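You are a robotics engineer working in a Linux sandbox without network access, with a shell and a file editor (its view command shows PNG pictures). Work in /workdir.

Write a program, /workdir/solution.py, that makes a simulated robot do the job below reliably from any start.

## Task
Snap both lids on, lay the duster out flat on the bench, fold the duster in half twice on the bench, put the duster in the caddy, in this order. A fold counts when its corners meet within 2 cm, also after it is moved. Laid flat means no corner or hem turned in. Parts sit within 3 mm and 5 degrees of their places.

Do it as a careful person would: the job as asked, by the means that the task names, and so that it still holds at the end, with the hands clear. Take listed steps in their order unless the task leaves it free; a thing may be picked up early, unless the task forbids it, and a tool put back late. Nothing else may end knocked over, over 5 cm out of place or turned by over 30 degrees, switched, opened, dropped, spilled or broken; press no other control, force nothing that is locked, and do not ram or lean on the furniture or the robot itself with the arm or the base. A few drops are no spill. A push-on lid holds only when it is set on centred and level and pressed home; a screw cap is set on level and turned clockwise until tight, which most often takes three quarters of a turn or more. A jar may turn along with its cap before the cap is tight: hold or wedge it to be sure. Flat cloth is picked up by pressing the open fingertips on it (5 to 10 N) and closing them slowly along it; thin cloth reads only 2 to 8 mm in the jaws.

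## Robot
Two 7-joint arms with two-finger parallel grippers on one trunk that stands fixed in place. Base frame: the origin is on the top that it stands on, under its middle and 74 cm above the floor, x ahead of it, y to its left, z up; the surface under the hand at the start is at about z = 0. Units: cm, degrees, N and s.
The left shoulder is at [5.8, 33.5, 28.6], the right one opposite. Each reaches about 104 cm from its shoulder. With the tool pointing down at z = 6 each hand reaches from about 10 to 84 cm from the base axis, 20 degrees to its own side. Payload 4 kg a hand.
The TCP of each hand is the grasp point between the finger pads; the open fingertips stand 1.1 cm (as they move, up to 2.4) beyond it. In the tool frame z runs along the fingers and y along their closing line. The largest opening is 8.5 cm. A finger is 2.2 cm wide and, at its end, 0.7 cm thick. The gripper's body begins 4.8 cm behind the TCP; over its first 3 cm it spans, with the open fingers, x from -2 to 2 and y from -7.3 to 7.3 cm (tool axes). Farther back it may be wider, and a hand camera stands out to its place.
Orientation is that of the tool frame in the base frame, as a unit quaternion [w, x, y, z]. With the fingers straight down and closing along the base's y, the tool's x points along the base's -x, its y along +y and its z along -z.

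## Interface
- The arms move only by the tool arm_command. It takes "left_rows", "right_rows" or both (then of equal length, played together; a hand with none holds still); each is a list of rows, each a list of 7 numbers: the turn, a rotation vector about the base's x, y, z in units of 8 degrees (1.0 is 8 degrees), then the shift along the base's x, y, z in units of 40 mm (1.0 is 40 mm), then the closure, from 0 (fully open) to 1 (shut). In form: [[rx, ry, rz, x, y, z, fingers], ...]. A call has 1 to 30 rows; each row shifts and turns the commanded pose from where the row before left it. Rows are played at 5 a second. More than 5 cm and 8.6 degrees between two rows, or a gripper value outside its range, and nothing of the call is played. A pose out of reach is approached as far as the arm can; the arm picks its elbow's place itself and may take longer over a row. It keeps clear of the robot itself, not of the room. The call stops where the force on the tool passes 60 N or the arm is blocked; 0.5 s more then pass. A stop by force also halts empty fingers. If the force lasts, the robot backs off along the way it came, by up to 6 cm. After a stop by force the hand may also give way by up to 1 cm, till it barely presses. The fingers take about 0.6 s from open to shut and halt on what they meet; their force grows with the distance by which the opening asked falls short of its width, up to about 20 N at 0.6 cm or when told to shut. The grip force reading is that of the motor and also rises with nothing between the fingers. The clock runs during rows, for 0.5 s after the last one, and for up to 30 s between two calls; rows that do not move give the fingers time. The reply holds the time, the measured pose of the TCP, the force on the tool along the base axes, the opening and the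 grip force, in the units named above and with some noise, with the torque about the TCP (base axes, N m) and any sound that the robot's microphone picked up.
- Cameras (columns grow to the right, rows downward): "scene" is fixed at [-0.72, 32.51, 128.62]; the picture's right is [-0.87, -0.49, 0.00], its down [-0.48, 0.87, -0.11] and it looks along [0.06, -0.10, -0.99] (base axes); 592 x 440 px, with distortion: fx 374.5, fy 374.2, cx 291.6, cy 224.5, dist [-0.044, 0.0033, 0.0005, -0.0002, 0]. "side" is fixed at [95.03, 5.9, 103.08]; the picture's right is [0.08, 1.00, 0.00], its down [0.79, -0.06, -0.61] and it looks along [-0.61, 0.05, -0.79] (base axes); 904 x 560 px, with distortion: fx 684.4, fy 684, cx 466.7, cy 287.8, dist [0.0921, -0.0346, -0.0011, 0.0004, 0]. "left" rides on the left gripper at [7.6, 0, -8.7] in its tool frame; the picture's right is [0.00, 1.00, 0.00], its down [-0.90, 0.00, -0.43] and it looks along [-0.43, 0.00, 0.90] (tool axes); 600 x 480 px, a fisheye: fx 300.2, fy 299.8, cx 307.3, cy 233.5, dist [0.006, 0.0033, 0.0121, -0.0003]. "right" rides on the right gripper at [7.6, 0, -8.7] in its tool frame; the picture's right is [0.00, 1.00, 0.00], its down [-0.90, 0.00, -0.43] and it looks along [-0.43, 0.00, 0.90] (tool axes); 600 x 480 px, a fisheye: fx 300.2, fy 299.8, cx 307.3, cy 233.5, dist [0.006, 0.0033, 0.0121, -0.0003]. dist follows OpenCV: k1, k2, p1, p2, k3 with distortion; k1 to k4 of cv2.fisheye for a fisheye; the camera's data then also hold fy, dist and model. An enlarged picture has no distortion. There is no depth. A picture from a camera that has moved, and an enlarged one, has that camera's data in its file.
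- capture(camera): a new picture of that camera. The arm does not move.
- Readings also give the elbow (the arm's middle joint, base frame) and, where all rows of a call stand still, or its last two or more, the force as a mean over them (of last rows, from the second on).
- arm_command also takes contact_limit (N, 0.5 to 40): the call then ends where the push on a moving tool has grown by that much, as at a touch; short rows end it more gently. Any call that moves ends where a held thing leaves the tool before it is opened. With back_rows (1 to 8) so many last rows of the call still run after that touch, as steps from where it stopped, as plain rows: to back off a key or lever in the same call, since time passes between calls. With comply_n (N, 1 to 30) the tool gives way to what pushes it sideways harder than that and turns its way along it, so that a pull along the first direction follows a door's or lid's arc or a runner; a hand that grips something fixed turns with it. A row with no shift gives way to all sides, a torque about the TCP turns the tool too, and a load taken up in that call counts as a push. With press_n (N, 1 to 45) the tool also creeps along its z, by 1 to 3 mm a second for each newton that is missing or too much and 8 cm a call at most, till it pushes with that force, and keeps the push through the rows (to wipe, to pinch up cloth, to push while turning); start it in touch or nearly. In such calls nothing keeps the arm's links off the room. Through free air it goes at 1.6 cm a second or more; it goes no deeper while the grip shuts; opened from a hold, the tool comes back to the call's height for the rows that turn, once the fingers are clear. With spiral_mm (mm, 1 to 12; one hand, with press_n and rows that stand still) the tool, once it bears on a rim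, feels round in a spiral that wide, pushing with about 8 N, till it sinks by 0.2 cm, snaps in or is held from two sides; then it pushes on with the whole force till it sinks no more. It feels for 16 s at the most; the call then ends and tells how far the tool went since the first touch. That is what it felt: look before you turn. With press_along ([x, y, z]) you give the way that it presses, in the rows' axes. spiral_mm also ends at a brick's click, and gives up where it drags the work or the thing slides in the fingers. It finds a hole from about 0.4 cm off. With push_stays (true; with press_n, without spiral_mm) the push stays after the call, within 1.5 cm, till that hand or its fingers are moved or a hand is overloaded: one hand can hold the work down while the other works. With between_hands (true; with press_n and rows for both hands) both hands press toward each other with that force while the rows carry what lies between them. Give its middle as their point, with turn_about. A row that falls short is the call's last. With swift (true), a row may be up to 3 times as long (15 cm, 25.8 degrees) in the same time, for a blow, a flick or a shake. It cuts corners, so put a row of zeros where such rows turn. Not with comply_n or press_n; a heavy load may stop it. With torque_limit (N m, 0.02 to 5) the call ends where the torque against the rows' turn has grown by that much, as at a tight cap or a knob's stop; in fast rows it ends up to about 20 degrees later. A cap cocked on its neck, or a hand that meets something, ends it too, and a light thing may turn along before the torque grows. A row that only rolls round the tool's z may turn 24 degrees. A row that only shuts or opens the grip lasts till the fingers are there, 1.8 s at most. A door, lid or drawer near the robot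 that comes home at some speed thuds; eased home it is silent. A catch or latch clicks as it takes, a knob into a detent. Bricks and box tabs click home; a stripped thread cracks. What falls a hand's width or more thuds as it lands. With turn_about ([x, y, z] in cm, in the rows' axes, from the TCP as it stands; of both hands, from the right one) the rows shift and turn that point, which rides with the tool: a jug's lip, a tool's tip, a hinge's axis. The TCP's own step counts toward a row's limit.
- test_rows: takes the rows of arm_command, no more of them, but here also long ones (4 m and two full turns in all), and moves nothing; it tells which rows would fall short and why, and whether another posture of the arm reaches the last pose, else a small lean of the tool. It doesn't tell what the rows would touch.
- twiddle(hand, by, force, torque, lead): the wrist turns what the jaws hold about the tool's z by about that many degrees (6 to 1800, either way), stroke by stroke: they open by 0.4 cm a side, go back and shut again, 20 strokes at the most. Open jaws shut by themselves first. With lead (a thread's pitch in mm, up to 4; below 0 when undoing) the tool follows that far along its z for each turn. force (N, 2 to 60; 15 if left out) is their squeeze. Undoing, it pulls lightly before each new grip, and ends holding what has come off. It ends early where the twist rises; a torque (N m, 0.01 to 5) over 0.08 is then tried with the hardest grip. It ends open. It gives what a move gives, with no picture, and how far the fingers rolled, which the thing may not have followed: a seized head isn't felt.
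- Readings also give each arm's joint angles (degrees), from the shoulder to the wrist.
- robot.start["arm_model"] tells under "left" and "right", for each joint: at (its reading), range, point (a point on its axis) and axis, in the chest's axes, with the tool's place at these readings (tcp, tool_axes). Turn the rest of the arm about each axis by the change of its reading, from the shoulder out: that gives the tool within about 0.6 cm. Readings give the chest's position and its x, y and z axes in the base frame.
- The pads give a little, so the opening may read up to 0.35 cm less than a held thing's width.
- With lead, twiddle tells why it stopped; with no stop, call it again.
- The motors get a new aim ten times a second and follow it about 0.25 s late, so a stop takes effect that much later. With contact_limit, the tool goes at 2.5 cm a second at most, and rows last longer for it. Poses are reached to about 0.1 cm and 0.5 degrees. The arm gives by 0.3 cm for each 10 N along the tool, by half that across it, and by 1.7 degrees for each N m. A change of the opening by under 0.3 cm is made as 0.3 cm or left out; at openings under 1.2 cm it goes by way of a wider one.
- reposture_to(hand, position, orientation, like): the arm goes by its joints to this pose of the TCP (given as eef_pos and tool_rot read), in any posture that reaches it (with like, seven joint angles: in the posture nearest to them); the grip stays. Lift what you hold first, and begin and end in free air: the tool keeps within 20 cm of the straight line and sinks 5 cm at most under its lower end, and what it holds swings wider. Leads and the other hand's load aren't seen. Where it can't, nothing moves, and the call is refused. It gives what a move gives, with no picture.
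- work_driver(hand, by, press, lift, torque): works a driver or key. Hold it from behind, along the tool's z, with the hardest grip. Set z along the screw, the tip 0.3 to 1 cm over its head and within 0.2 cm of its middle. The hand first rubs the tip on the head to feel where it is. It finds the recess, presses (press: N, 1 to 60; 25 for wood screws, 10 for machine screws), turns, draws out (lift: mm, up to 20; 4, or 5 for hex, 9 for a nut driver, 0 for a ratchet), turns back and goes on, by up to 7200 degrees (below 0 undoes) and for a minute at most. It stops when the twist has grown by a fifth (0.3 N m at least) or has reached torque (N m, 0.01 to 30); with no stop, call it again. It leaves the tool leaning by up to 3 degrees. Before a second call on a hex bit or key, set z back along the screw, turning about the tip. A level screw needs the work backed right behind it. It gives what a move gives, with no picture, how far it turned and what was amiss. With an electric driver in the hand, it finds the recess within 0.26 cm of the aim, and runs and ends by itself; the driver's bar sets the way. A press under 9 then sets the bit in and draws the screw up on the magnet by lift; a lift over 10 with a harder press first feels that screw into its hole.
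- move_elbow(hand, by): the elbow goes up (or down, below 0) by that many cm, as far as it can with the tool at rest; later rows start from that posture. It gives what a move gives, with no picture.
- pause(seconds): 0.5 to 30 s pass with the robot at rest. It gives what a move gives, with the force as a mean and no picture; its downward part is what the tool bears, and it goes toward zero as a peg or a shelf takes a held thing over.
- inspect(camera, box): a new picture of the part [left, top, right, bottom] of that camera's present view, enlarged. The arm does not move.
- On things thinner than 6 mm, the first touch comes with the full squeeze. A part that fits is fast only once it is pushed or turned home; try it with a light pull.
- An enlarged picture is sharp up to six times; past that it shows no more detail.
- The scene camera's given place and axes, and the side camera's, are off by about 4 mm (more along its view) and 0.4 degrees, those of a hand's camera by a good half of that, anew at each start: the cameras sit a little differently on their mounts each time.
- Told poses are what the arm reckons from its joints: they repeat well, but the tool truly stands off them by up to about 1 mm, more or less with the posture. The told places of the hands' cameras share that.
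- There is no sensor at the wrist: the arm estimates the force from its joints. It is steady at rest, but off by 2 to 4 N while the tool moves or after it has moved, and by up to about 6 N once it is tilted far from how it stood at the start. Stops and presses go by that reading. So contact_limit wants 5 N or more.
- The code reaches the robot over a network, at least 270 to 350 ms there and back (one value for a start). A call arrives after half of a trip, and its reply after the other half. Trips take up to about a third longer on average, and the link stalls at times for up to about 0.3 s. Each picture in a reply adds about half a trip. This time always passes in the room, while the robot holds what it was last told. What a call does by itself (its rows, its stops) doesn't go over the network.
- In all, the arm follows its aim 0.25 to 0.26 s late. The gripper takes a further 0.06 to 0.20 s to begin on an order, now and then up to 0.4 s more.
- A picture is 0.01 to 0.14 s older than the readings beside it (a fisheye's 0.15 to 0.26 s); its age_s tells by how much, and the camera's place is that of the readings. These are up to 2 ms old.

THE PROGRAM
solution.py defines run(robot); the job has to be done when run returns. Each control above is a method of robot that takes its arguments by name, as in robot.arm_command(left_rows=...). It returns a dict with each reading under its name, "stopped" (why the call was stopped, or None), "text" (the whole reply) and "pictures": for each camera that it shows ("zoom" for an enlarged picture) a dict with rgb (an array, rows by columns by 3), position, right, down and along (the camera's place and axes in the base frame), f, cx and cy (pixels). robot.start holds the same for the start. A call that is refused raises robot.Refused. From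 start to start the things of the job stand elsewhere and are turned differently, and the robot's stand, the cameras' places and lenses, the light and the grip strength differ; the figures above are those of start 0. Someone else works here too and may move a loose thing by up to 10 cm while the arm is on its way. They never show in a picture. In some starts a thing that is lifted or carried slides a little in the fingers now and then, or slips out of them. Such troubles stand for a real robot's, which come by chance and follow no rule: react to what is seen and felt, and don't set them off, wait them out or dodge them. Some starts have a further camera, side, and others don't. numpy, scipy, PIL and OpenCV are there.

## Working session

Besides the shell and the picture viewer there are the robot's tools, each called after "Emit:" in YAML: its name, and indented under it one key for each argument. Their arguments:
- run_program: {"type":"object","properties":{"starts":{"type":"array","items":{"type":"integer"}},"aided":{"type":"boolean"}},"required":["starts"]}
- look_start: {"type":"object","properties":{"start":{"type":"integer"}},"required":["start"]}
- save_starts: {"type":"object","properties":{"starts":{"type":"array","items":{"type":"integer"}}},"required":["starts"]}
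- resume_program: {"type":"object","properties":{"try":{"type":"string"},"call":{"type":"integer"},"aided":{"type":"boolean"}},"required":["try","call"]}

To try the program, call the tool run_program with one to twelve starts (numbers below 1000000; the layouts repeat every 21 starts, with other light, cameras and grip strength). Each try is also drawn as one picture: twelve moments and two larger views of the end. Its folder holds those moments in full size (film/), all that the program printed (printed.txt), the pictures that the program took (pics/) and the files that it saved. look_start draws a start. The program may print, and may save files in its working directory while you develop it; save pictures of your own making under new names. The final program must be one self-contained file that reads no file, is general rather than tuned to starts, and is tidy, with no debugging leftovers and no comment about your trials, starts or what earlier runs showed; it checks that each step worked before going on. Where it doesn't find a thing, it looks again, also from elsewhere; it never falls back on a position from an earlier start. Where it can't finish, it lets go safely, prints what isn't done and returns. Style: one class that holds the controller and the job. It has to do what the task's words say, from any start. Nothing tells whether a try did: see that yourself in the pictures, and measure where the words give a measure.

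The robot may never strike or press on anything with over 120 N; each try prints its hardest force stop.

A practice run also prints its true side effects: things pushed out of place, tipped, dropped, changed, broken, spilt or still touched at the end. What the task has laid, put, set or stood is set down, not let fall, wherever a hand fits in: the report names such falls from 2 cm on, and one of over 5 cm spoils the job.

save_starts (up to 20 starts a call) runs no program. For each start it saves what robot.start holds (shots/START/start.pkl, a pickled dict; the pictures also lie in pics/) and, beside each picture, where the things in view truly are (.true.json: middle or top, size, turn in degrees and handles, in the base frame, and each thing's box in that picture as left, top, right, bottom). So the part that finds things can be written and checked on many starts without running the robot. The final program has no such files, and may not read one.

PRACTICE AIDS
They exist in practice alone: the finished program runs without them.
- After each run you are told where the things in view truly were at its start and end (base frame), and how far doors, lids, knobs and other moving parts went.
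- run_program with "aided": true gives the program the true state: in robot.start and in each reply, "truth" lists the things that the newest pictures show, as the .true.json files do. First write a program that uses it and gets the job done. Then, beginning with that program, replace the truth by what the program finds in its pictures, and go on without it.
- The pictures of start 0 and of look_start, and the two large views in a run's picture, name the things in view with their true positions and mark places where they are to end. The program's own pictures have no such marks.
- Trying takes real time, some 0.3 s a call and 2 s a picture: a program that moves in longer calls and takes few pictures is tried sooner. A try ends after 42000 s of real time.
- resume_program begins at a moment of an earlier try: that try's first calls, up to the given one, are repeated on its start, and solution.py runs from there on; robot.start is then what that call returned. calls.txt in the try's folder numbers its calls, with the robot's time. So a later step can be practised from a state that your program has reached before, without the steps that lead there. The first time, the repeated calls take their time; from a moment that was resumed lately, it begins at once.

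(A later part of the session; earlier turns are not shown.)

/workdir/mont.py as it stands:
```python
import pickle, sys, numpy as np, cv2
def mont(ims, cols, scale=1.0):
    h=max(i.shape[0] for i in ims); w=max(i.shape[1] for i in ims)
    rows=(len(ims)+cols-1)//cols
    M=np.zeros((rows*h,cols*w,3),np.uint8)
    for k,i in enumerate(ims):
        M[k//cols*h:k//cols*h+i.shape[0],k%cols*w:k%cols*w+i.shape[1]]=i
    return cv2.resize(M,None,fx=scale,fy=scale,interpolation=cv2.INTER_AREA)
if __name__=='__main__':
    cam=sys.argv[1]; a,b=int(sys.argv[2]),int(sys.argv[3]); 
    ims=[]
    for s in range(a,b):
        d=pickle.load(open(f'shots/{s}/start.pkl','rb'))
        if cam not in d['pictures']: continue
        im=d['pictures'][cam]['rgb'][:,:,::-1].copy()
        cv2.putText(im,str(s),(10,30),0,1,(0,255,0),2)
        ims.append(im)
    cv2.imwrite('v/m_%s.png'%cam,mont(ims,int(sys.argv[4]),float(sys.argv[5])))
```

```bash
cd /workdir && ls && wc -l src/*.py && cat src/head.py src/shape.py src/motion.py
```

```text
__pycache__
base.py
e1.py
e2.py
e3.py
ld.py
lg.sh
mk.sh
mont.py
pics
runs
shots
solution.py
src
start0
summ.py
t.py
v
vw.py
  175 src/cloth.py
   48 src/dev.py
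   94 src/head.py
  147 src/motion.py
  101 src/shape.py
   54 src/x1.py
   17 src/x2.py
  636 total
"""Two-armed job: snap both tin lids on, spread the duster, fold it twice and put it in the caddy.

Units are cm, degrees and N; places are in the robot's base frame.
"""
import cv2
import numpy as np
from scipy import ndimage, optimize
from scipy.spatial.transform import Rotation

HANDS = ('left', 'right')
TOOL_DOWN = Rotation.from_matrix(np.diag([-1.0, 1.0, -1.0]))
UPPER_ARM, FOREARM, HAND_LENGTH = 42.1, 31.4, 30.95
FULL_OPENING = 8.53
CAMERA_OFFSET = 7.6


class Stuck(Exception):
    """A step of the job could not be finished."""


def unit(vector):
    return np.asarray(vector, float) / max(np.linalg.norm(vector), 1e-9)


def heading(degrees):
    return np.array([np.cos(np.radians(degrees)), np.sin(np.radians(degrees))])


def bearing(vector):
    return np.degrees(np.arctan2(vector[1], vector[0]))


def wrap(degrees, period=360.0):
    return (degrees + period / 2) % period - period / 2


def left_of(vector):
    return np.array([-vector[1], vector[0]])


def distance(a, b):
    return float(np.linalg.norm(np.subtract(a, b)))


def tip_depth(opening):
    """How far the fingertips stand beyond the TCP at this opening."""
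    return np.sqrt(5.715 ** 2 - (opening / 2 - 0.6) ** 2) - 3.305


def tool_rotation(yaw, lean):
    """Fingers down, turned by yaw; lean (degrees, a level vector) tips the wrist that way."""
    tip = Rotation.from_rotvec([-lean[1], lean[0], 0.0], degrees=True)
    return tip * Rotation.from_euler('z', yaw, degrees=True) * TOOL_DOWN


def project(picture, points):
    """Pixels at which points of the base frame show in a picture."""
    offset = np.asarray(points, float) - picture['position']
    x, y, z = offset @ picture['right'], offset @ picture['down'], offset @ picture['along']
    k = picture.get('dist')
    if picture.get('model') == 'fisheye':
        radius = np.hypot(x, y) + 1e-12
        angle = np.arctan2(radius, z)
        scale = angle * np.polyval([k[3], k[2], k[1], k[0], 1.0], angle ** 2) / radius
        u, v = x * scale, y * scale
    else:
        u, v = x / np.maximum(z, 1e-3), y / np.maximum(z, 1e-3)
        if k is not None:
            r2 = np.minimum(u * u + v * v, 2.0)
            scale = np.polyval([k[4], k[1], k[0], 1.0], r2)
            u, v = (u * scale + 2 * k[2] * u * v + k[3] * (r2 + 2 * u * u),
                    v * scale + k[2] * (r2 + 2 * v * v) + 2 * k[3] * u * v)
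    return np.stack([picture['cx'] + picture['f'] * u, picture['cy'] + picture.get('fy', picture['f']) * v], -1)


def sample(picture, points):
    """Colours of a picture at a grid of points, and which of the points it shows."""
    pixels = project(picture, points).astype(np.float32)
    rows, columns = picture['rgb'].shape[:2]
    shown = (pixels[..., 0] > 1) & (pixels[..., 0] < columns - 2) & (pixels[..., 1] > 1) & (pixels[..., 1] < rows - 2)
    colours = cv2.remap(picture['rgb'].astype(np.float32), pixels[..., 0], pixels[..., 1], cv2.INTER_LINEAR)
    return colours, shown


def yellowness(colours):
    logs = np.log(colours + 4.0)
    return 2 * logs[..., 1] - logs[..., 0] - logs[..., 2]


def top_view(picture, low, high, height, step):
    """The picture redrawn from above on the level plane at this height; rows run along x."""
    x, y = np.meshgrid(np.arange(low[0], high[0], step), np.arange(low[1], high[1], step), indexing='ij')
    return sample(picture, np.stack([x, y, np.full_like(x, height)], -1))


SIDE = 30.0
CELL = 0.15
WORK_LOW, WORK_HIGH = np.array([8.0, -30.0]), np.array([60.0, 62.0])


def cloth_mask(picture, height=0.2):
    """The largest yellow patch on the bench as a top-view mask, and whether all of it is in view."""
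    colours, shown = top_view(picture, WORK_LOW, WORK_HIGH, height, CELL)
    colours = cv2.GaussianBlur(colours, (0, 0), 0.7)
    yellow = yellowness(colours)
    lit = shown & (colours[..., 0] > 0.55 * np.median(colours[..., 0][shown]))
    wood = np.percentile(yellow[lit], 40)
    mask = ndimage.binary_opening((yellow > wood + 0.17) & shown & (colours[..., 0] > 35), iterations=1)
    labels, count = ndimage.label(ndimage.binary_closing(mask, iterations=3))
    if count == 0:
        return None, False
    mask = ndimage.binary_fill_holes(labels == 1 + np.argmax(np.bincount(labels.ravel())[1:]))
    if mask.sum() * CELL ** 2 < 50:
        return None, False
    rim = ndimage.binary_dilation(mask, iterations=5) & ~mask
    hidden = ~shown | (colours[..., 0] < 0.3 * np.median(colours[..., 0][mask]))
    return mask, (rim & hidden).sum() < 0.03 * rim.sum()


def outline_of(mask, spacing=0.25):
    """The edge of a mask as evenly spaced points, anticlockwise seen from above."""
    contour = max(cv2.findContours(mask.astype(np.uint8), cv2.RETR_EXTERNAL, cv2.CHAIN_APPROX_NONE)[0], key=len)
    points = ndimage.gaussian_filter1d(contour[:, 0, ::-1] * CELL + WORK_LOW, 1.5, axis=0, mode='wrap')
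    if cv2.contourArea(points.astype(np.float32), oriented=True) < 0:
        points = points[::-1]
    closed = np.vstack([points, points[:1]])
    along = np.r_[0, np.cumsum(np.linalg.norm(np.diff(closed, axis=0), axis=1))]
    marks = np.arange(0, along[-1], spacing)
    return np.stack([np.interp(marks, along, closed[:, axis]) for axis in (0, 1)], -1)


def area_of(outline):
    return cv2.contourArea(outline.astype(np.float32))


def tips_of(outline, reach=14):
    """The outline's convex corners, each with its place, its angle and the way into the cloth."""
    ahead, behind = np.roll(outline, -reach, 0) - outline, np.roll(outline, reach, 0) - outline
    angles = (bearing(behind.T) - bearing(ahead.T)) % 360
    tips = []
    for index in np.flatnonzero((angles == ndimage.minimum_filter1d(angles, 17, mode='wrap')) & (angles < 150)):
        inward = heading(bearing(ahead[index]) + angles[index] / 2)
        tips.append({'index': index, 'point': outline[index], 'angle': angles[index], 'inward': inward})
    return tips


def whole_edges(outline, tips):
    """Pairs of tips that may be neighbouring corners of the cloth, the likeliest first."""
    pairs = []
    for first in tips:
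        for second in tips:
            steps = (second['index'] - first['index']) % len(outline)
            length = distance(first['point'], second['point'])
            if not 0.8 * SIDE < length < 1.04 * SIDE or steps > len(outline) / 2:
                continue
            stretch = np.roll(outline, -first['index'], 0)[:steps] - first['point']
            bow = stretch @ left_of(unit(second['point'] - first['point']))
            doubt = (max(0.0, SIDE - 1.0 - length) / 1.5 + max(0.0, -bow.min() - 0.4) / 0.8 + max(0.0, bow.max() - 1.0) / 2.0
                     + sum(max(0.0, tip['angle'] - 98) / 12 + max(0.0, 80 - tip['angle']) / 40 for tip in (first, second)))
            pairs.append((doubt, first, second))
    return sorted(pairs, key=lambda pair: pair[0])


def fit_quad(outline):
    """The four corners, anticlockwise, of the straight-sided figure that fits an outline best."""
    quad = cv2.boxPoints(cv2.minAreaRect(outline.astype(np.float32))).astype(float)
    if cv2.contourArea(quad.astype(np.float32), oriented=True) < 0:
        quad = quad[::-1]
    for band in (2.5, 1.0):
        lines = []
        for start, end in zip(quad, np.roll(quad, -1, 0)):
            way = unit(end - start)
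            along, off = (outline - start) @ way, (outline - start) @ left_of(way)
            near = (np.abs(off) < band) & (np.abs(along / distance(start, end) - 0.5) < 0.38)
            if near.sum() < 8:
                return quad
            line = cv2.fitLine(outline[near].astype(np.float32), cv2.DIST_HUBER, 0.15, 0.01, 0.01).ravel()
            normal = left_of(line[:2])
            lines.append([*normal, normal @ line[2:]])
        lines = np.array(lines, float)
        quad = np.array([np.linalg.lstsq(lines[[k - 1, k], :2], lines[[k - 1, k], 2], rcond=None)[0] for k in range(4)])
    return quad


def side_lengths(quad):
    return np.linalg.norm(np.roll(quad, -1, 0) - quad, axis=1)


def flat_faults(outline):
    """How far an outline falls short of the spread square: at its worst corner, and along its hems."""
    quad = fit_quad(outline)
    corner = max(np.linalg.norm(outline - point, axis=1).min() for point in quad)
    dent = max(cv2.pointPolygonTest(quad.astype(np.float32), (float(x), float(y)), True) for x, y in outline)
    return corner, max(dent, np.abs(side_lengths(quad) - SIDE).max())


class Job:
    """The controller of both arms, and the job that it does with them.

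    A hand's aim is [x, y, z, yaw, lean_x, lean_y, opening]. Yaw is kept unwrapped so that the
    wrist never turns through its stop.
    """

    def __init__(self, robot):
        self.robot = robot
        self.reading = robot.start
        self.shoulder, self.aim = {}, {}
        chest = np.array(robot.start['chest position'])
        for hand, sense in zip(HANDS, (-1, 1)):
            joints = robot.start['arm_model'][hand]['point']
            self.shoulder[hand] = chest + [joints[0][0], joints[0][1], joints[1][2]]
            roll = sense * robot.start[hand + '_joint angles'][6]
            yaw = self.azimuth(hand, self.position(hand)) + roll - 180
            opening = self.opening(hand)
            self.aim[hand] = np.array([0, 0, 0, yaw, 0, 0, 0.0 if opening < 1.5 else min(opening, FULL_OPENING)])
            self.resync(hand)
        self.setup()

    # ------------------------------------------------------------------ readings

    def position(self, hand):
        return np.array(self.reading[hand + '_eef_pos'], float)

    def opening(self, hand):
        return self.reading[hand + '_gripper_width']

    def force(self, hand):
        return np.array(self.reading[hand + '_contact_force'], float)

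    def azimuth(self, hand, point):
        return bearing(np.asarray(point[:2]) - self.shoulder[hand][:2])

    def resync(self, hand):
        """Take the measured pose as the hand's aim."""
        w, x, y, z = self.reading[hand + '_tool_rot']
        rotation = Rotation.from_quat([x, y, z, w])
        up = -rotation.apply([0, 0, 1])
        lean = unit(up[:2]) * np.degrees(np.arccos(np.clip(up[2], -1, 1)))
        yaw = (tool_rotation(0, lean).inv() * rotation).as_rotvec(degrees=True)[2]
        aim = self.aim[hand]
        aim[:6] = [*self.position(hand), aim[3] + wrap(-yaw - aim[3]), *lean]

    # ------------------------------------------------------------------ reach

    def in_reach(self, hand, point, lean, margin=0.0):
        """Whether the elbow and the wrist's bend stay within their ranges at this pose."""
        tilt = np.radians(np.linalg.norm(lean))
        up = np.array([*(unit(lean) * np.sin(tilt)), np.cos(tilt)])
        wrist = np.asarray(point, float) + HAND_LENGTH * up - self.shoulder[hand]
        span = np.linalg.norm(wrist)
        if not 24.9 + margin < span < 72.6 - margin or np.linalg.norm(wrist[:2]) < 14:
            return False
        bend = np.arccos((span ** 2 + FOREARM ** 2 - UPPER_ARM ** 2) / (2 * span * FOREARM))
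        rise = np.arcsin(wrist[2] / span) - bend
        forearm = np.array([*(unit(wrist[:2]) * np.cos(rise)), np.sin(rise)])
        return np.degrees(np.arccos(-forearm @ up)) < 113 - margin

    def lean_for(self, hand, point, wish=(0.0, 0.0)):
        """The lean nearest to the wished one with which the hand reaches a point, or None."""
        outward = heading(self.azimuth(hand, point))
        for amount in np.arange(0, 46, 1.0):
            for sign in (1, -1):
                lean = np.asarray(wish) + sign * amount * outward
                if self.in_reach(hand, point, lean):
                    return lean
        return None

    def pose(self, hand, xy, z, yaw=None, opening=None, lean=(0.0, 0.0)):
        """An aim at this place, leaning only as far as reach demands."""
        aim = self.aim[hand]
        point = [xy[0], xy[1], z]
        reachable = self.lean_for(hand, point, lean)
        return np.array([*point, aim[3] if yaw is None else yaw, *(lean if reachable is None else reachable),
                         aim[6] if opening is None else opening])

    def yaw_for(self, hand, xy, yaw, period=360.0, prefer=-180.0):
        """The turn equal to yaw (within the period) that is nearest a chosen point of the wrist's range."""
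        middle = self.azimuth(hand, xy) + prefer
        return middle + wrap(yaw - middle, period)

    # ------------------------------------------------------------------ motion

    def play(self, paths, **options):
        """Play lists of aims, one a row, for one or both hands. True if nothing stopped them."""
        length = len(next(iter(paths.values())))
        self.heard = ''
        for first in range(0, length, 30):
            rows = {}
            for hand, path in paths.items():
                rows[hand + '_rows'] = []
                for goal in path[first:first + 30]:
                    aim = self.aim[hand]
                    turn = tool_rotation(goal[3], goal[4:6]) * tool_rotation(aim[3], aim[4:6]).inv()
                    closure = np.clip(1 - goal[6] / FULL_OPENING, 0, 1)
                    row = [*(turn.as_rotvec(degrees=True) / 8), *((goal[:3] - aim[:3]) / 4), closure]
                    rows[hand + '_rows'].append([float(value) for value in row])
                    self.aim[hand] = np.array(goal, float)
            self.reading = self.robot.arm_command(**rows, **options)
            self.heard += ' '.join(line for line in self.reading['text'].splitlines() if line.startswith('heard'))
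            self.trace(paths, options)  #DEV
            for hand in paths:
                if self.reading['stopped'] or distance(self.aim[hand][:3], self.position(hand)) > 0.8:
                    self.resync(hand)
            if self.reading['stopped']:
                return False
        return True

    def move(self, *legs, step=4.5, **options):
        """Go through waypoints; each leg gives hands their next aim, and may give its own step."""
        hands = [hand for hand in HANDS if any(hand in leg for leg in legs)]
        paths = {hand: [self.aim[hand]] for hand in hands}
        for leg in legs:
            count = leg.get('rows', 1)
            for hand in hands:
                change = leg.get(hand, paths[hand][-1]) - paths[hand][-1]
                turn = abs(change[3]) + np.linalg.norm(change[4:6])
                count = max(count, np.linalg.norm(change[:3]) / leg.get('step', step), turn / 8.2)
            for hand in hands:
                last = paths[hand][-1]
                paths[hand] += list(np.linspace(last, leg.get(hand, last), int(np.ceil(count - 1e-6)) + 1)[1:])
        return self.play({hand: path[1:] for hand, path in paths.items()}, **options)

    def shifted(self, hand, x=0.0, y=0.0, z=0.0, opening=None):
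        aim = self.aim[hand] + [x, y, z, 0, 0, 0, 0]
        if opening is not None:
            aim[6] = opening
        return aim

    def picture(self, camera):
        reply = self.robot.capture(camera=camera)
        self.truth = reply.get('truth', self.truth)  #DEV
        return reply['pictures'][camera]

    def enlarged(self, camera, view, points):
        """An enlarged picture of the part of a camera's view that holds these points."""
        pixels = project(view, points)
        rows, columns = view['rgb'].shape[:2]
        low, high = np.maximum(pixels.min(0), 0), np.minimum(pixels.max(0), [columns - 1, rows - 1])
        reply = self.robot.inspect(camera=camera, box=[int(value) for value in (*low, *high)])
        self.truth = reply.get('truth', self.truth)  #DEV
        return reply['pictures']['zoom']
```

```bash
cd /workdir && cat src/dev.py src/cloth.py src/x2.py mk.sh lg.sh vw.py
```

```text
    truth = None
    t0 = None
    def note(self, *a):
        with open('log.txt', 'a') as f: print(*a, file=f)
    def trace(self, paths, options):
        import time
        r = self.reading
        if r.get('truth'): self.truth = r['truth']
        now = time.time(); self.t0 = self.t0 or now
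        s = f"  . t={r['clock']} ({now-self.t0:.0f}s)"
        for h in paths:
            s += f" {h[0].upper()} {np.round(self.position(h),1).tolist()} y{self.aim[h][3]:.0f} l{np.linalg.norm(self.aim[h][4:6]):.0f} F{np.round(self.force(h)).astype(int).tolist()} w{self.opening(h)} g{r[h+'_grip_force']}"
            e = distance(self.position(h), self.aim[h][:3])
            if e > 0.5 and not r['stopped']: s += f' OFF{e:.1f}'
        if options: s += ' ' + str(options)
        ex = [l for l in r['text'].split('\n') if not l.startswith(('left_', 'right_', 'chest', 'clock', 'right joints', 'left joints'))]
        self.note(s, ' | '.join(ex)[:170])
    def things(self, name):
        return [t for t in (self.truth or self.robot.start.get('truth') or []) if t['name'] == name]
    def du(self, tag=''):
        t = self.things('duster')
        if not t: return None
        t = t[0]
        self.note('DUSTER', tag, 'own', t['own_corners'], 'open', t['lies_open'], 'top', t['top_z'])
        return np.array(t['own_corners'])
    nsave = 0
    def dump(self, pic, tag, marks=(), low=(14, -12), high=(58, 56), outline=None):
        import pickle
        self.nsave += 1
        t = self.things('duster')
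        col, _ = top_view(pic, low, high, 0.2, 0.125)
        im = np.ascontiguousarray(col.clip(0, 255).astype(np.uint8)[:, :, ::-1])
        px = lambda p: (int((p[1]-low[1])*8), int((p[0]-low[0])*8))
        if outline is not None:
            for p in outline[::2]: im[min(max(px(p)[1], 0), im.shape[0]-1), min(max(px(p)[0], 0), im.shape[1]-1)] = 0
        if t:
            for k, c in enumerate(t[0]['own_corners']):
                cv2.circle(im, px(c), 3, (255, 0, 0), 1); cv2.putText(im, f'{k}', px(np.add(c, 0.5)), 0, 0.6, (255, 0, 0), 2)
        for m in marks: cv2.circle(im, px(m), 6, (0, 0, 255), 2)
        cv2.imwrite(f'v{self.nsave:02d}_{tag}.png', im)
        pickle.dump(dict(pic=pic, truth=t), open(f'v{self.nsave:02d}_{tag}.pkl', 'wb'))
    def true_free(self):
        t = [t for t in self.things('caddy') if 'top' in t][0]
        ex = heading(t['yaw'] + 180); c = np.array(t['top'][:2]) + 3.6*left_of(ex)
        return max((c + a*13.5*ex + b*15*left_of(ex))[1] for a in (-1, 1) for b in (-1, 1))
    def key(self):
        return int(round(self.robot.start['pictures']['scene']['position'][0]*100 + self.robot.start['pictures']['scene']['position'][1]*100))

    # ------------------------------------------------------------------ handling cloth

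    def park(self, hand):
        """An aim that keeps a hand out of the way and out of the other's view."""
        xy = self.shoulder[hand][:2] + ([34.0, 12.0] if hand == 'left' else [32.0, 14.0])
        return self.pose(hand, xy, 26.0, opening=FULL_OPENING)

    def see_cloth(self, near):
        """The duster's outline, seen from above by the left hand, or None."""
        for attempt in range(4):
            spot = np.array([np.clip(near[0], 30, 44) + 0.5, np.clip(near[1], -2, 45)])
            yaw = self.yaw_for('left', spot, 180)
            self.move({'right': self.park('right'), 'left': self.shifted('left', z=max(0.0, 15 - self.aim['left'][2]))},
                      {'left': self.pose('left', spot, 35 + 2 * attempt, yaw, FULL_OPENING)}, {'rows': 2})
            view = self.picture('left')
            mask, whole = cloth_mask(view)
            if mask is None:
                near = np.array([38.0, (40.0, 0.0, 20.0, 20.0)[attempt]])
                continue
            outline = outline_of(mask)
            self.seen = view
            if whole or attempt == 3:
                return outline
            near = (outline.min(0) + outline.max(0)) / 2
        return None

    def pinch_pose(self, hand, xy, yaw, opening, clearance, wish=0.0):
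        """An aim with the fingertips over a spot, leaning only about the line that they close along."""
        way = heading(yaw)
        for extra in np.arange(0, 41, 2.0):
            for lean in (wish + extra, wish - extra):
                tilt = np.radians(lean)
                tcp_xy = xy + way * np.sin(tilt) * (tip_depth(opening) - 0.5)
                z = clearance + tip_depth(opening) * np.cos(tilt) + 1.1 * abs(np.sin(tilt))
                if abs(lean) <= 50 and self.in_reach(hand, [*tcp_xy, z], way * lean, 0.3):
                    return np.array([*tcp_xy, z, yaw, *(way * lean), opening])
        return None

    def pinch(self, grips, opening=4.0, force=7.0, rows=5):
        """Press the open fingertips on the cloth, close them slowly and lift a little; which hands hold it."""
        hands = list(grips)
        low = {hand: self.pinch_pose(hand, xy, yaw, opening, 1.0, wish) for hand, (xy, yaw, wish) in grips.items()}
        over = {hand: self.pose(hand, low[hand][:2], 12.0, low[hand][3], opening, low[hand][4:6]) for hand in hands}
        self.move(over, {**low, 'step': 3.0})
        rest = {hand: self.force(hand)[2] for hand in hands}
        self.move({**{hand: self.shifted(hand, z=-1.05) for hand in hands}, 'rows': 4})
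        for _ in range(3):
            miss = {hand: force - (self.force(hand)[2] - rest[hand]) for hand in hands}
            if max(map(abs, miss.values())) < 2.5:
                break
            self.move({hand: self.shifted(hand, z=-np.clip(miss[hand] / 32, -0.5, 0.25)) for hand in hands})
        rise = tip_depth(1.4) - tip_depth(opening)
        self.move({**{hand: self.shifted(hand, z=rise, opening=1.4) for hand in hands}, 'rows': rows})
        self.move({hand: self.shifted(hand, z=rise + 0.1, opening=0.0) for hand in hands})
        self.move({**{hand: self.shifted(hand, z=3.0) for hand in hands}, 'step': 1.0})
        self.note('PINCH', dict(opening=opening, force=force, rows=rows), {h: (np.round(np.linalg.norm(self.aim[h][4:6])), self.opening(h), self.reading[h + '_grip_force']) for h in hands})  #DEV
        return [hand for hand in hands if self.holds(hand)]

    def holds(self, hand):
        return self.opening(hand) > 0.06

    def let_go(self, hands, opening=3.5):
        self.move({hand: self.shifted(hand, opening=opening) for hand in hands})
        self.move({**{hand: self.shifted(hand, z=4.0) for hand in hands}, 'step': 2.0},
                  {hand: self.pose(hand, self.aim[hand][:2], 14.0, lean=self.aim[hand][4:6]) for hand in hands})

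    def set_down(self, hands):
        """Lower whatever the hands hold onto the bench, and let go."""
        self.move({hand: self.pose(hand, self.aim[hand][:2], 4.0) for hand in hands})
        self.let_go(hands)

    def grip_spot(self, tip):
        depth = self.var['depth'] if tip['angle'] < 115 else 2.0
        return tip['point'] + depth * tip['inward']

    def share(self, first, second):
        """Ways to give two spots to the two hands, the roomiest first: (cost, spot index for the left hand)."""
        options = []
        for index in (0, 1):
            tips = {'left': (first, second)[index], 'right': (first, second)[1 - index]}
            spots = {hand: self.grip_spot(tip) for hand, tip in tips.items()}
            poses = [self.pinch_pose(hand, spots[hand], bearing(tips[hand]['inward']), 4.0, 0.0) for hand in HANDS]
            arms = [np.linspace(self.shoulder[hand][:2], spots[hand], 30) for hand in HANDS]
            gap = np.linalg.norm(arms[0][:, None] - arms[1][None], axis=2).min()
            if poses[0] is not None and poses[1] is not None and gap > 13:
                options.append((sum(np.linalg.norm(pose[4:6]) for pose in poses) + 2 * max(0.0, 22 - gap), index, tips))
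        return [tips for _, _, tips in sorted(options, key=lambda option: option[:2])]

    def drag_out(self, tip):
        """Hang the duster from one spot and draw it out along the bench, so that a corner trails."""
        spot = self.grip_spot(tip)
        turn = wrap(-90 - bearing(tip['inward']))
        yaw = self.yaw_for('left', spot, bearing(tip['inward']), 180, -180 - turn / 2)
        if not self.pinch({'left': (spot, yaw, 0.0)}, **self.var['pinch']):
            self.let_go(['left'])
            return False
        start = np.array([38.0, self.free_from + 2.0])
        self.move({'left': self.pose('left', spot, 22.0)}, {'left': self.pose('left', start, 44.0, yaw + turn)},
                  {'left': self.pose('left', start + [0, 36], 7.0)}, {'left': self.pose('left', start + [0, 44], 3.3)})
        held = self.holds('left')
        self.let_go(['left'])
        return held

    def lay_by_two(self, tips, body, corners):
        """Lift the duster by two spots, pull it taut and draw it down onto the bench."""
        spots = {hand: self.grip_spot(tip) for hand, tip in tips.items()}
        across = spots['left'] - spots['right']
        turn = wrap(90 - bearing(across))
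        side = -np.sign((body - spots['right']) @ left_of(across))
        grips = {hand: (spots[hand], self.yaw_for(hand, spots[hand], bearing(tips[hand]['inward']), 180, -180 - turn / 2), 0.0)
                 for hand in HANDS}
        if len(self.pinch(grips, **self.var['pinch'])) < 2:
            self.set_down(HANDS)
            return False
        middle = np.array([38.0, self.free_from + SIDE / 2])

        def both(centre, z, span, done=1.0):
            way = heading(bearing(across) + done * turn)
            return {hand: self.pose(hand, centre + sign * span / 2 * way, z, grips[hand][1] + done * turn)
                    for hand, sign in zip(HANDS, (1, -1))}

        span = np.linalg.norm(across) - 1.5
        origin = (spots['left'] + spots['right']) / 2
        self.move(*[both(origin + (middle - origin) * done, 12 + 22 * done, span, done) for done in (0.0, 0.25, 0.5, 0.75, 1.0)])
        if all(map(self.holds, HANDS)):
            self.move(both(middle, 34.0, span + 9), step=0.45, contact_limit=5)
            self.note('SPAN', round(span + 1.5, 1), round(distance(self.position('left'), self.position('right')), 1), self.force('left'), self.force('right'))  #DEV
            span = distance(self.position('left'), self.position('right')) - self.var['slack']
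        held = all(map(self.holds, HANDS))
        path = ((15, 33), (14.5, 30), (-9, 6.5), (-12.5, 3.0))
        self.move(*[both(middle + [side * x, 0], z, span) for x, z in path])
        held = held and all(map(self.holds, HANDS))
        self.let_go(HANDS)
        return held

    def side_spot(self, outline, corner):
        """A spot on the outline well off the cloth's diagonal through this corner."""
        offsets = outline - corner['point']
        radius = np.linalg.norm(offsets, axis=1)
        axis = unit(offsets[np.argmax(radius)])
        off = np.abs(offsets @ left_of(axis))
        index = np.argmax(off - 0.5 * np.maximum(0, 22 - radius) - 100 * ((radius < 18.5) | (radius > 30)))
        inward = left_of(unit(outline[(index + 10) % len(outline)] - outline[index - 10]))
        return {'index': index, 'point': outline[index], 'angle': 150.0, 'inward': inward}

    def spread(self):
        near, dragged = np.array([34.0, 8.0]), False
        for attempt in range(self.var.get('tries', 7)):
            outline = self.see_cloth(near)
            if outline is None:
                raise Stuck('the duster was not found')
            near = (outline.min(0) + outline.max(0)) / 2
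            tips = tips_of(outline)
            corner, hem = flat_faults(outline)
            edges = whole_edges(outline, tips)
            self.du(); self.note('SHAPE', round(area_of(outline)), 'faults', round(corner, 2), round(hem, 2), 'edges', [round(e[0], 1) for e in edges[:3]])  #DEV
            if corner < 1.2 and hem < 1.0:
                self.dump(self.seen, 'flat', outline=outline)  #DEV
                return outline
            choices = [] if dragged else [choice for doubt, first, second in edges if doubt < 3.5 for choice in self.share(first, second)]
            corners = bool(choices)
            if dragged:
                tail = min(tips, key=lambda tip: tip['point'][1])
                choices = self.share(tail, self.side_spot(outline, tail))
            if choices:
                self.dump(self.seen, 'edge' if corners else 'side', [self.grip_spot(t) for t in choices[0].values()], outline=outline)  #DEV
                dragged = not self.lay_by_two(choices[0], outline.mean(0), corners) and False
            else:
                usable = [tip for tip in tips if self.pinch_pose('left', self.grip_spot(tip), bearing(tip['inward']), 4.0, 0.0) is not None]
                tip = min(usable, key=lambda tip: tip['angle'])
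                self.dump(self.seen, 'drag', [self.grip_spot(tip)], outline=outline)  #DEV
                dragged = self.drag_out(tip)
            near = np.array([38.0, self.free_from + 18])
        raise Stuck('the duster is not spread out flat')

    def setup(self):
        self.free_from = max(self.true_free() + 3.0, 1.0)
        self.rng = np.random.default_rng(abs(self.key()))
    @property
    def var(self):
        return self._var
    def work(self):
        r = self.rng
        self._var = dict(depth=float(r.choice([2.8, 3.4])), pinch=dict(opening=float(r.choice([3.4, 4.4])), force=float(r.choice([6, 9])), rows=int(r.choice([2, 5]))), slack=0.8, tries=6)
        self.note('VAR', self._var, self.free_from)
        try:
            self.spread()
        except Stuck as e:
            self.note('STUCK', e)

def run(robot):
    Job(robot).work()
#!/bin/bash
cd /workdir/src; cat head.py shape.py motion.py dev.py "$@" > ../solution.py; python3 -m py_compile ../solution.py; date
#!/bin/bash
# usage: lg.sh N pattern
for d in $(ls -d runs/$1_* | sort -t t -k3 -n); do echo "== $d $(grep '^  \. t=' $d/log.txt | tail -1 | cut -c4-22)"; grep -E "$2" $d/log.txt | sed -e 's/np.float64//g' -e 's/own .* open/open/' | cut -c1-${3:-170}; tail -3 $d/printed.txt | cut -c1-200; done
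import sys, cv2
from mont import mont
cols=int(sys.argv[1]); sc=float(sys.argv[2])
ims=[]
for f in sys.argv[3:]:
    im=cv2.imread(f); cv2.putText(im,f.split('/')[-1][:-4],(5,22),0,0.7,(0,255,0),2); ims.append(im)
cv2.imwrite('v/m.png',mont(ims,cols,sc))
```

```bash
cd /workdir && ls runs | tail -30; ls runs/007_start0; python3 -c "import mujoco" ; nproc; free -g | head -2; which gcc g++ cc clang; python3 -c "import numba"; ./lg.sh 007 'PINCH|SHAPE|SPAN|VAR' 150 | head -120
```

```text
003_start0
004_start0
005_start0
006_start0
006_start18
006_start4
007_start0
007_start1
007_start11
007_start16
007_start2
007_start3
007_start5
007_start8
calls.txt
film
film.png
log.txt
pics
printed.txt
solution.py
v01_drag.pkl
v01_drag.png
v02_side.pkl
v02_side.png
v03_edge.pkl
v03_edge.png
v04_edge.pkl
v04_edge.png
v05_edge.pkl
v05_edge.png
v06_edge.pkl
v06_edge.png
2
               total        used        free      shared  buff/cache   available
Mem:               3           0           3           0           0           3
== runs/007_start0  t=187.6 (827s) L [
VAR {'depth': 3.4, 'pinch': {'opening': 3.4, 'force': 9.0, 'rows': 5}, 'slack': 0.8, 'tries': 6} 1.0
SHAPE 174 faults 4.75 16.25 edges []
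PINCH {'opening': 3.4, 'force': 9.0, 'rows': 5} {'left': ((0.0), 0.61, 10.5)}
SHAPE 416 faults 4.01 17.38 edges [(8.0)]
PINCH {'opening': 3.4, 'force': 9.0, 'rows': 5} {'left': ((22.0), 0.25, 19.4), 'right': ((0.0), 0.22, 19.6)}
SPAN 18.8 19.3 [ 1.2 -2.8 -1. ] [-1.2  2.  -1.4]
SHAPE 788 faults 3.21 6.35 edges [(1.0), (4.9), (6.1)]
PINCH {'opening': 3.4, 'force': 9.0, 'rows': 5} {'left': ((0.0), 0.25, 19.4), 'right': ((0.0), 0.11, 20.1)}
SHAPE 253 faults 1.05 23.77 edges [(3.0), (5.8), (16.5)]
PINCH {'opening': 3.4, 'force': 9.0, 'rows': 5} {'left': ((10.0), 0.32, 19.9), 'right': ((10.0), 0.5, 2.8)}
SPAN 24.8 26.4 [ 0.5 -3.8 -2. ] [ 0.   2.8 -0.9]
SHAPE 333 faults 10.39 14.32 edges [(2.2), (9.6)]
PINCH {'opening': 3.4, 'force': 9.0, 'rows': 5} {'left': ((0.0), 0.32, 19.7), 'right': ((0.0), 0.25, 19.6)}
SPAN 23.4 24.6 [ 1.  -3.4 -0.5] [-1.7  1.8 -2. ]
SHAPE 748 faults 2.1 4.39 edges [(0.8), (2.6), (4.4)]
PINCH {'opening': 3.4, 'force': 9.0, 'rows': 5} {'left': ((0.0), 0.25, 1.8), 'right': ((0.0), 0.22, 20.0)}
SPAN 23.5 25.1 [ 1.3 -3.7 -0.8] [-0.8  1.6 -0.7]
== runs/007_start1  t=175.3 (778s) L [
VAR {'depth': 2.8, 'pinch': {'opening': 3.4, 'force': 6.0, 'rows': 2}, 'slack': 0.8, 'tries': 6} 1.0
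SHAPE 187 faults 5.31 20.82 edges []
PINCH {'opening': 3.4, 'force': 6.0, 'rows': 2} {'left': ((0.0), 0.44, 23.4)}
SHAPE 235 faults 5.58 22.13 edges [(6.6), (8.0), (11.3)]
PINCH {'opening': 3.4, 'force': 6.0, 'rows': 2} {'left': ((0.0), 0.32, 37.5), 'right': ((0.0), 0.2, 38.2)}
SPAN 22.0 27.9 [ 0.7 -2.  -2.3] [-2.1  2.5 -0.9]
SHAPE 415 faults 7.53 27.35 edges [(1.7), (2.9), (5.4)]
PINCH {'opening': 3.4, 'force': 6.0, 'rows': 2} {'left': ((0.0), 0.0, 0.0), 'right': ((0.0), 0.24, 37.4)}
SHAPE 412 faults 14.91 12.33 edges [(2.0), (2.7), (5.8)]
PINCH {'opening': 3.4, 'force': 6.0, 'rows': 2} {'left': ((0.0), 0.0, 30.7), 'right': ((0.0), 0.28, 16.6)}
SHAPE 414 faults 15.22 12.59 edges [(2.5), (3.0), (6.2)]
PINCH {'opening': 3.4, 'force': 6.0, 'rows': 2} {'left': ((0.0), 0.08, 0.1), 'right': ((0.0), 0.24, 37.9)}
SPAN 23.6 31.3 [ 0.1 -5.7 -1.8] [-0.8  2.7 -2.6]
SHAPE 326 faults 5.2 13.73 edges [(5.0), (6.8)]
PINCH {'opening': 3.4, 'force': 6.0, 'rows': 2} {'left': ((0.0), 0.28, 37.7)}
== runs/007_start2  t=161.0 (728s) L [
VAR {'depth': 2.8, 'pinch': {'opening': 3.4, 'force': 6.0, 'rows': 5}, 'slack': 0.8, 'tries': 6} 1.0
SHAPE 211 faults 1.41 18.11 edges []
PINCH {'opening': 3.4, 'force': 6.0, 'rows': 5} {'left': ((0.0), 0.4, 4.4)}
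SHAPE 334 faults 3.09 16.94 edges [(3.9), (9.3)]
PINCH {'opening': 3.4, 'force': 6.0, 'rows': 5} {'left': ((6.0), 0.25, 40.8), 'right': ((0.0), 0.0, 32.7)}
SHAPE 319 faults 2.87 15.49 edges [(4.3), (5.4), (6.9)]
PINCH {'opening': 3.4, 'force': 6.0, 'rows': 5} {'left': ((0.0), 0.29, 5.8)}
SHAPE 356 faults 3.0 18.54 edges [(2.4), (3.3), (15.2)]
PINCH {'opening': 3.4, 'force': 6.0, 'rows': 5} {'left': ((2.0), 0.0, 33.1), 'right': ((0.0), 0.21, 40.6)}
SHAPE 349 faults 1.88 23.37 edges [(2.6), (4.0), (10.1)]
PINCH {'opening': 3.4, 'force': 6.0, 'rows': 5} {'left': ((0.0), 0.21, 41.1), 'right': ((0.0), 0.25, 40.6)}
SPAN 23.1 24.4 [-0.5 -1.8 -1.5] [-1.  -0.5 -0.2]
SHAPE 423 faults 1.06 15.58 edges [(2.0), (15.2), (15.3)]
PINCH {'opening': 3.4, 'force': 6.0, 'rows': 5} {'left': ((8.0), 0.29, 41.0), 'right': ((0.0), 0.0, 0.1)}
== runs/007_start3  t=131.0 (114s) L [
VAR {'depth': 3.4, 'pinch': {'opening': 3.4, 'force': 9.0, 'rows': 2}, 'slack': 0.8, 'tries': 6} 1.0
SHAPE 176 faults 1.76 20.04 edges []
PINCH {'opening': 3.4, 'force': 9.0, 'rows': 2} {'left': ((0.0), 0.0, 21.0)}
SHAPE 177 faults 1.92 19.78 edges []
PINCH {'opening': 3.4, 'force': 9.0, 'rows': 2} {'left': ((0.0), 0.0, 22.8)}
SHAPE 176 faults 1.94 19.94 edges []
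PINCH {'opening': 3.4, 'force': 9.0, 'rows': 2} {'left': ((0.0), 0.0, 22.4)}
SHAPE 176 faults 2.45 19.33 edges []
PINCH {'opening': 3.4, 'force': 9.0, 'rows': 2} {'left': ((1.0), 0.0, 23.0)}
SHAPE 177 faults 2.09 19.11 edges []
PINCH {'opening': 3.4, 'force': 9.0, 'rows': 2} {'left': ((0.0), 0.0, 22.8)}
SHAPE 177 faults 1.87 19.31 edges []
PINCH {'opening': 3.4, 'force': 9.0, 'rows': 2} {'left': ((0.0), 0.0, 20.5)}
== runs/007_start5  t=165.8 (746s) L [
VAR {'depth': 3.4, 'pinch': {'opening': 3.4, 'force': 9.0, 'rows': 2}, 'slack': 0.8, 'tries': 6} 1.0
SHAPE 188 faults 2.5 25.42 edges []
PINCH {'opening': 3.4, 'force': 9.0, 'rows': 2} {'left': ((6.0), 0.25, 32.0)}
SHAPE 320 faults 4.57 17.32 edges [(6.6), (7.1), (7.2)]
PINCH {'opening': 3.4, 'force': 9.0, 'rows': 2} {'left': ((0.0), 0.59, 5.8), 'right': ((0.0), 0.31, 12.7)}
SPAN 17.6 16.4 [ 0.8 -3.4  1.1] [2.3 5.1 0.9]
SHAPE 697 faults 2.83 7.12 edges [(1.2), (2.5), (4.1)]
PINCH {'opening': 3.4, 'force': 9.0, 'rows': 2} {'left': ((0.0), 0.19, 31.6), 'right': ((0.0), 0.19, 10.8)}
SPAN 23.9 24.7 [ 0.4 -0.9 -0.1] [ 0.7 -1.5  1. ]
SHAPE 336 faults 13.91 19.72 edges []
PINCH {'opening': 3.4, 'force': 9.0, 'rows': 2} {'left': ((0.0), 0.28, 31.5)}
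SHAPE 382 faults 10.7 15.99 edges [(6.8), (15.9), (16.3)]
PINCH {'opening': 3.4, 'force': 9.0, 'rows': 2} {'left': ((4.0), 0.0, 25.9), 'right': ((0.0), 0.25, 13.2)}
SHAPE 383 faults 9.93 14.64 edges [(6.6), (9.4), (11.7)]
PINCH {'opening': 3.4, 'force': 9.0, 'rows': 2} {'left': ((0.0), 0.31, 3.6)}
== runs/007_start8  t=160.4 (614s) L [
VAR {'depth': 3.4, 'pinch': {'opening': 3.4, 'force': 9.0, 'rows': 5}, 'slack': 0.8, 'tries': 6} 1.0
SHAPE 241 faults 7.66 15.62 edges []
PINCH {'opening': 3.4, 'force': 9.0, 'rows': 5} {'left': ((0.0), 0.36, 36.1)}
SHAPE 432 faults 6.68 14.56 edges [(6.9), (8.1), (10.1)]
PINCH {'opening': 3.4, 'force': 9.0, 'rows': 5} {'left': ((12.0), 0.0, 28.1), 'right': ((8.0), 0.0, 28.0)}
SHAPE 432 faults 7.05 14.37 edges [(6.9), (8.3), (9.9)]
PINCH {'opening': 3.4, 'force': 9.0, 'rows': 5} {'left': ((0.0), 0.29, 5.2)}
SHAPE 340 faults 2.49 18.75 edges [(9.2), (15.5)]
PINCH {'opening': 3.4, 'force': 9.0, 'rows': 5} {'left': ((2.0), 0.0, 0.1), 'right': ((0.0), 0.29, 4.1)}
SHAPE 339 faults 2.2 17.24 edges [(6.9), (9.7)]
PINCH {'opening': 3.4, 'force': 9.0, 'rows': 5} {'left': ((0.0), 0.33, 9.3)}
SHAPE 433 faults 6.57 17.59 edges [(9.7), (11.2), (14.7)]
PINCH {'opening': 3.4, 'force': 9.0, 'rows': 5} {'left': ((0.0), 0.96, 33.6)}
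== runs/007_start11  t=158.2 (735s) L [
VAR {'depth': 3.4, 'pinch': {'opening': 3.4, 'force': 9.0, 'rows': 2}, 'slack': 0.8, 'tries': 6} 1.0
SHAPE 182 faults 2.42 19.79 edges []
PINCH {'opening': 3.4, 'force': 9.0, 'rows': 2} {'left': ((0.0), 0.29, 33.6)}
SHAPE 381 faults 8.49 15.59 edges [(6.8), (9.8), (10.3)]
PINCH {'opening': 3.4, 'force': 9.0, 'rows': 2} {'left': ((0.0), 0.13, 33.6)}
SHAPE 191 faults 7.08 15.88 edges []
PINCH {'opening': 3.4, 'force': 9.0, 'rows': 2} {'left': ((0.0), 0.24, 12.6)}
SHAPE 372 faults 4.92 15.16 edges [(6.7), (9.2), (9.7)]
PINCH {'opening': 3.4, 'force': 9.0, 'rows': 2} {'left': ((0.0), 0.24, 33.6), 'right': ((0.0), 0.29, 3.3)}
SPAN 18.1 25.5 [0.4 0.1 0.7] [-0.3  0.  -0.7]
SHAPE 392 faults 3.62 12.16 edges [(3.3), (15.6), (20.2)]
PINCH {'opening': 3.4, 'force': 9.0, 'rows': 2} {'left': ((10.0), 0.4, 3.9), 'right': ((0.0), 0.29, 33.5)}
SPAN 26.1 33.4 [ 0.2 -4.6  0.9] [ 1.3  4.4 -2.9]
SHAPE 475 faults 19.99 14.12 edges [(0.5), (5.1), (10.0)]
PINCH {'opening': 3.4, 'force': 9.0, 'rows': 2} {'left': ((0.0), 0.19, 33.7), 'right': ((0.0), 0.24, 34.0)}
SPAN 24.1 24.2 [ 0.  -1.6  1.5] [-0.4  4.7 -2.5]
== runs/007_start16  t=167.3 (710s) L [
VAR {'depth': 2.8, 'pinch': {'opening': 3.4, 'force': 6.0, 'rows': 2}, 'slack': 0.8, 'tries': 6} 9.689728910370285
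SHAPE 191 faults 5.71 16.07 edges []
PINCH {'opening': 3.4, 'force': 6.0, 'rows': 2} {'left': ((0.0), 0.0, 0.0)}
SHAPE 215 faults 7.53 14.96 edges []
PINCH {'opening': 3.4, 'force': 6.0, 'rows': 2} {'left': ((0.0), 0.35, 21.1)}
SHAPE 447 faults 7.14 15.07 edges [(7.7), (20.2)]
PINCH {'opening': 3.4, 'force': 6.0, 'rows': 2} {'left': ((0.0), 0.43, 2.8), 'right': ((0.0), 0.16, 22.0)}
SPAN 26.0 32.0 [ 1.  -1.4  1.2] [1.8 0.  0.7]
SHAPE 269 faults 8.71 16.92 edges [(8.4)]which: no gcc in (/usr/local/sbin:/usr/local/bin:/usr/sbin:/usr/bin:/sbin:/bin)
which: no g++ in (/usr/local/sbin:/usr/local/bin:/usr/sbin:/usr/bin:/sbin:/bin)
which: no cc in (/usr/local/sbin:/usr/local/bin:/usr/sbin:/usr/bin:/sbin:/bin)
which: no clang in (/usr/local/sbin:/usr/local/bin:/usr/sbin:/usr/bin:/sbin:/bin)
Traceback (most recent call last):
  File "<string>", line 1, in <module>
    import numba
ModuleNotFoundError: No module named 'numba'
```

```bash
cd /workdir && python3 vw.py 3 1.0 runs/007_start0/v0*.png
```

```text
(no output)
```

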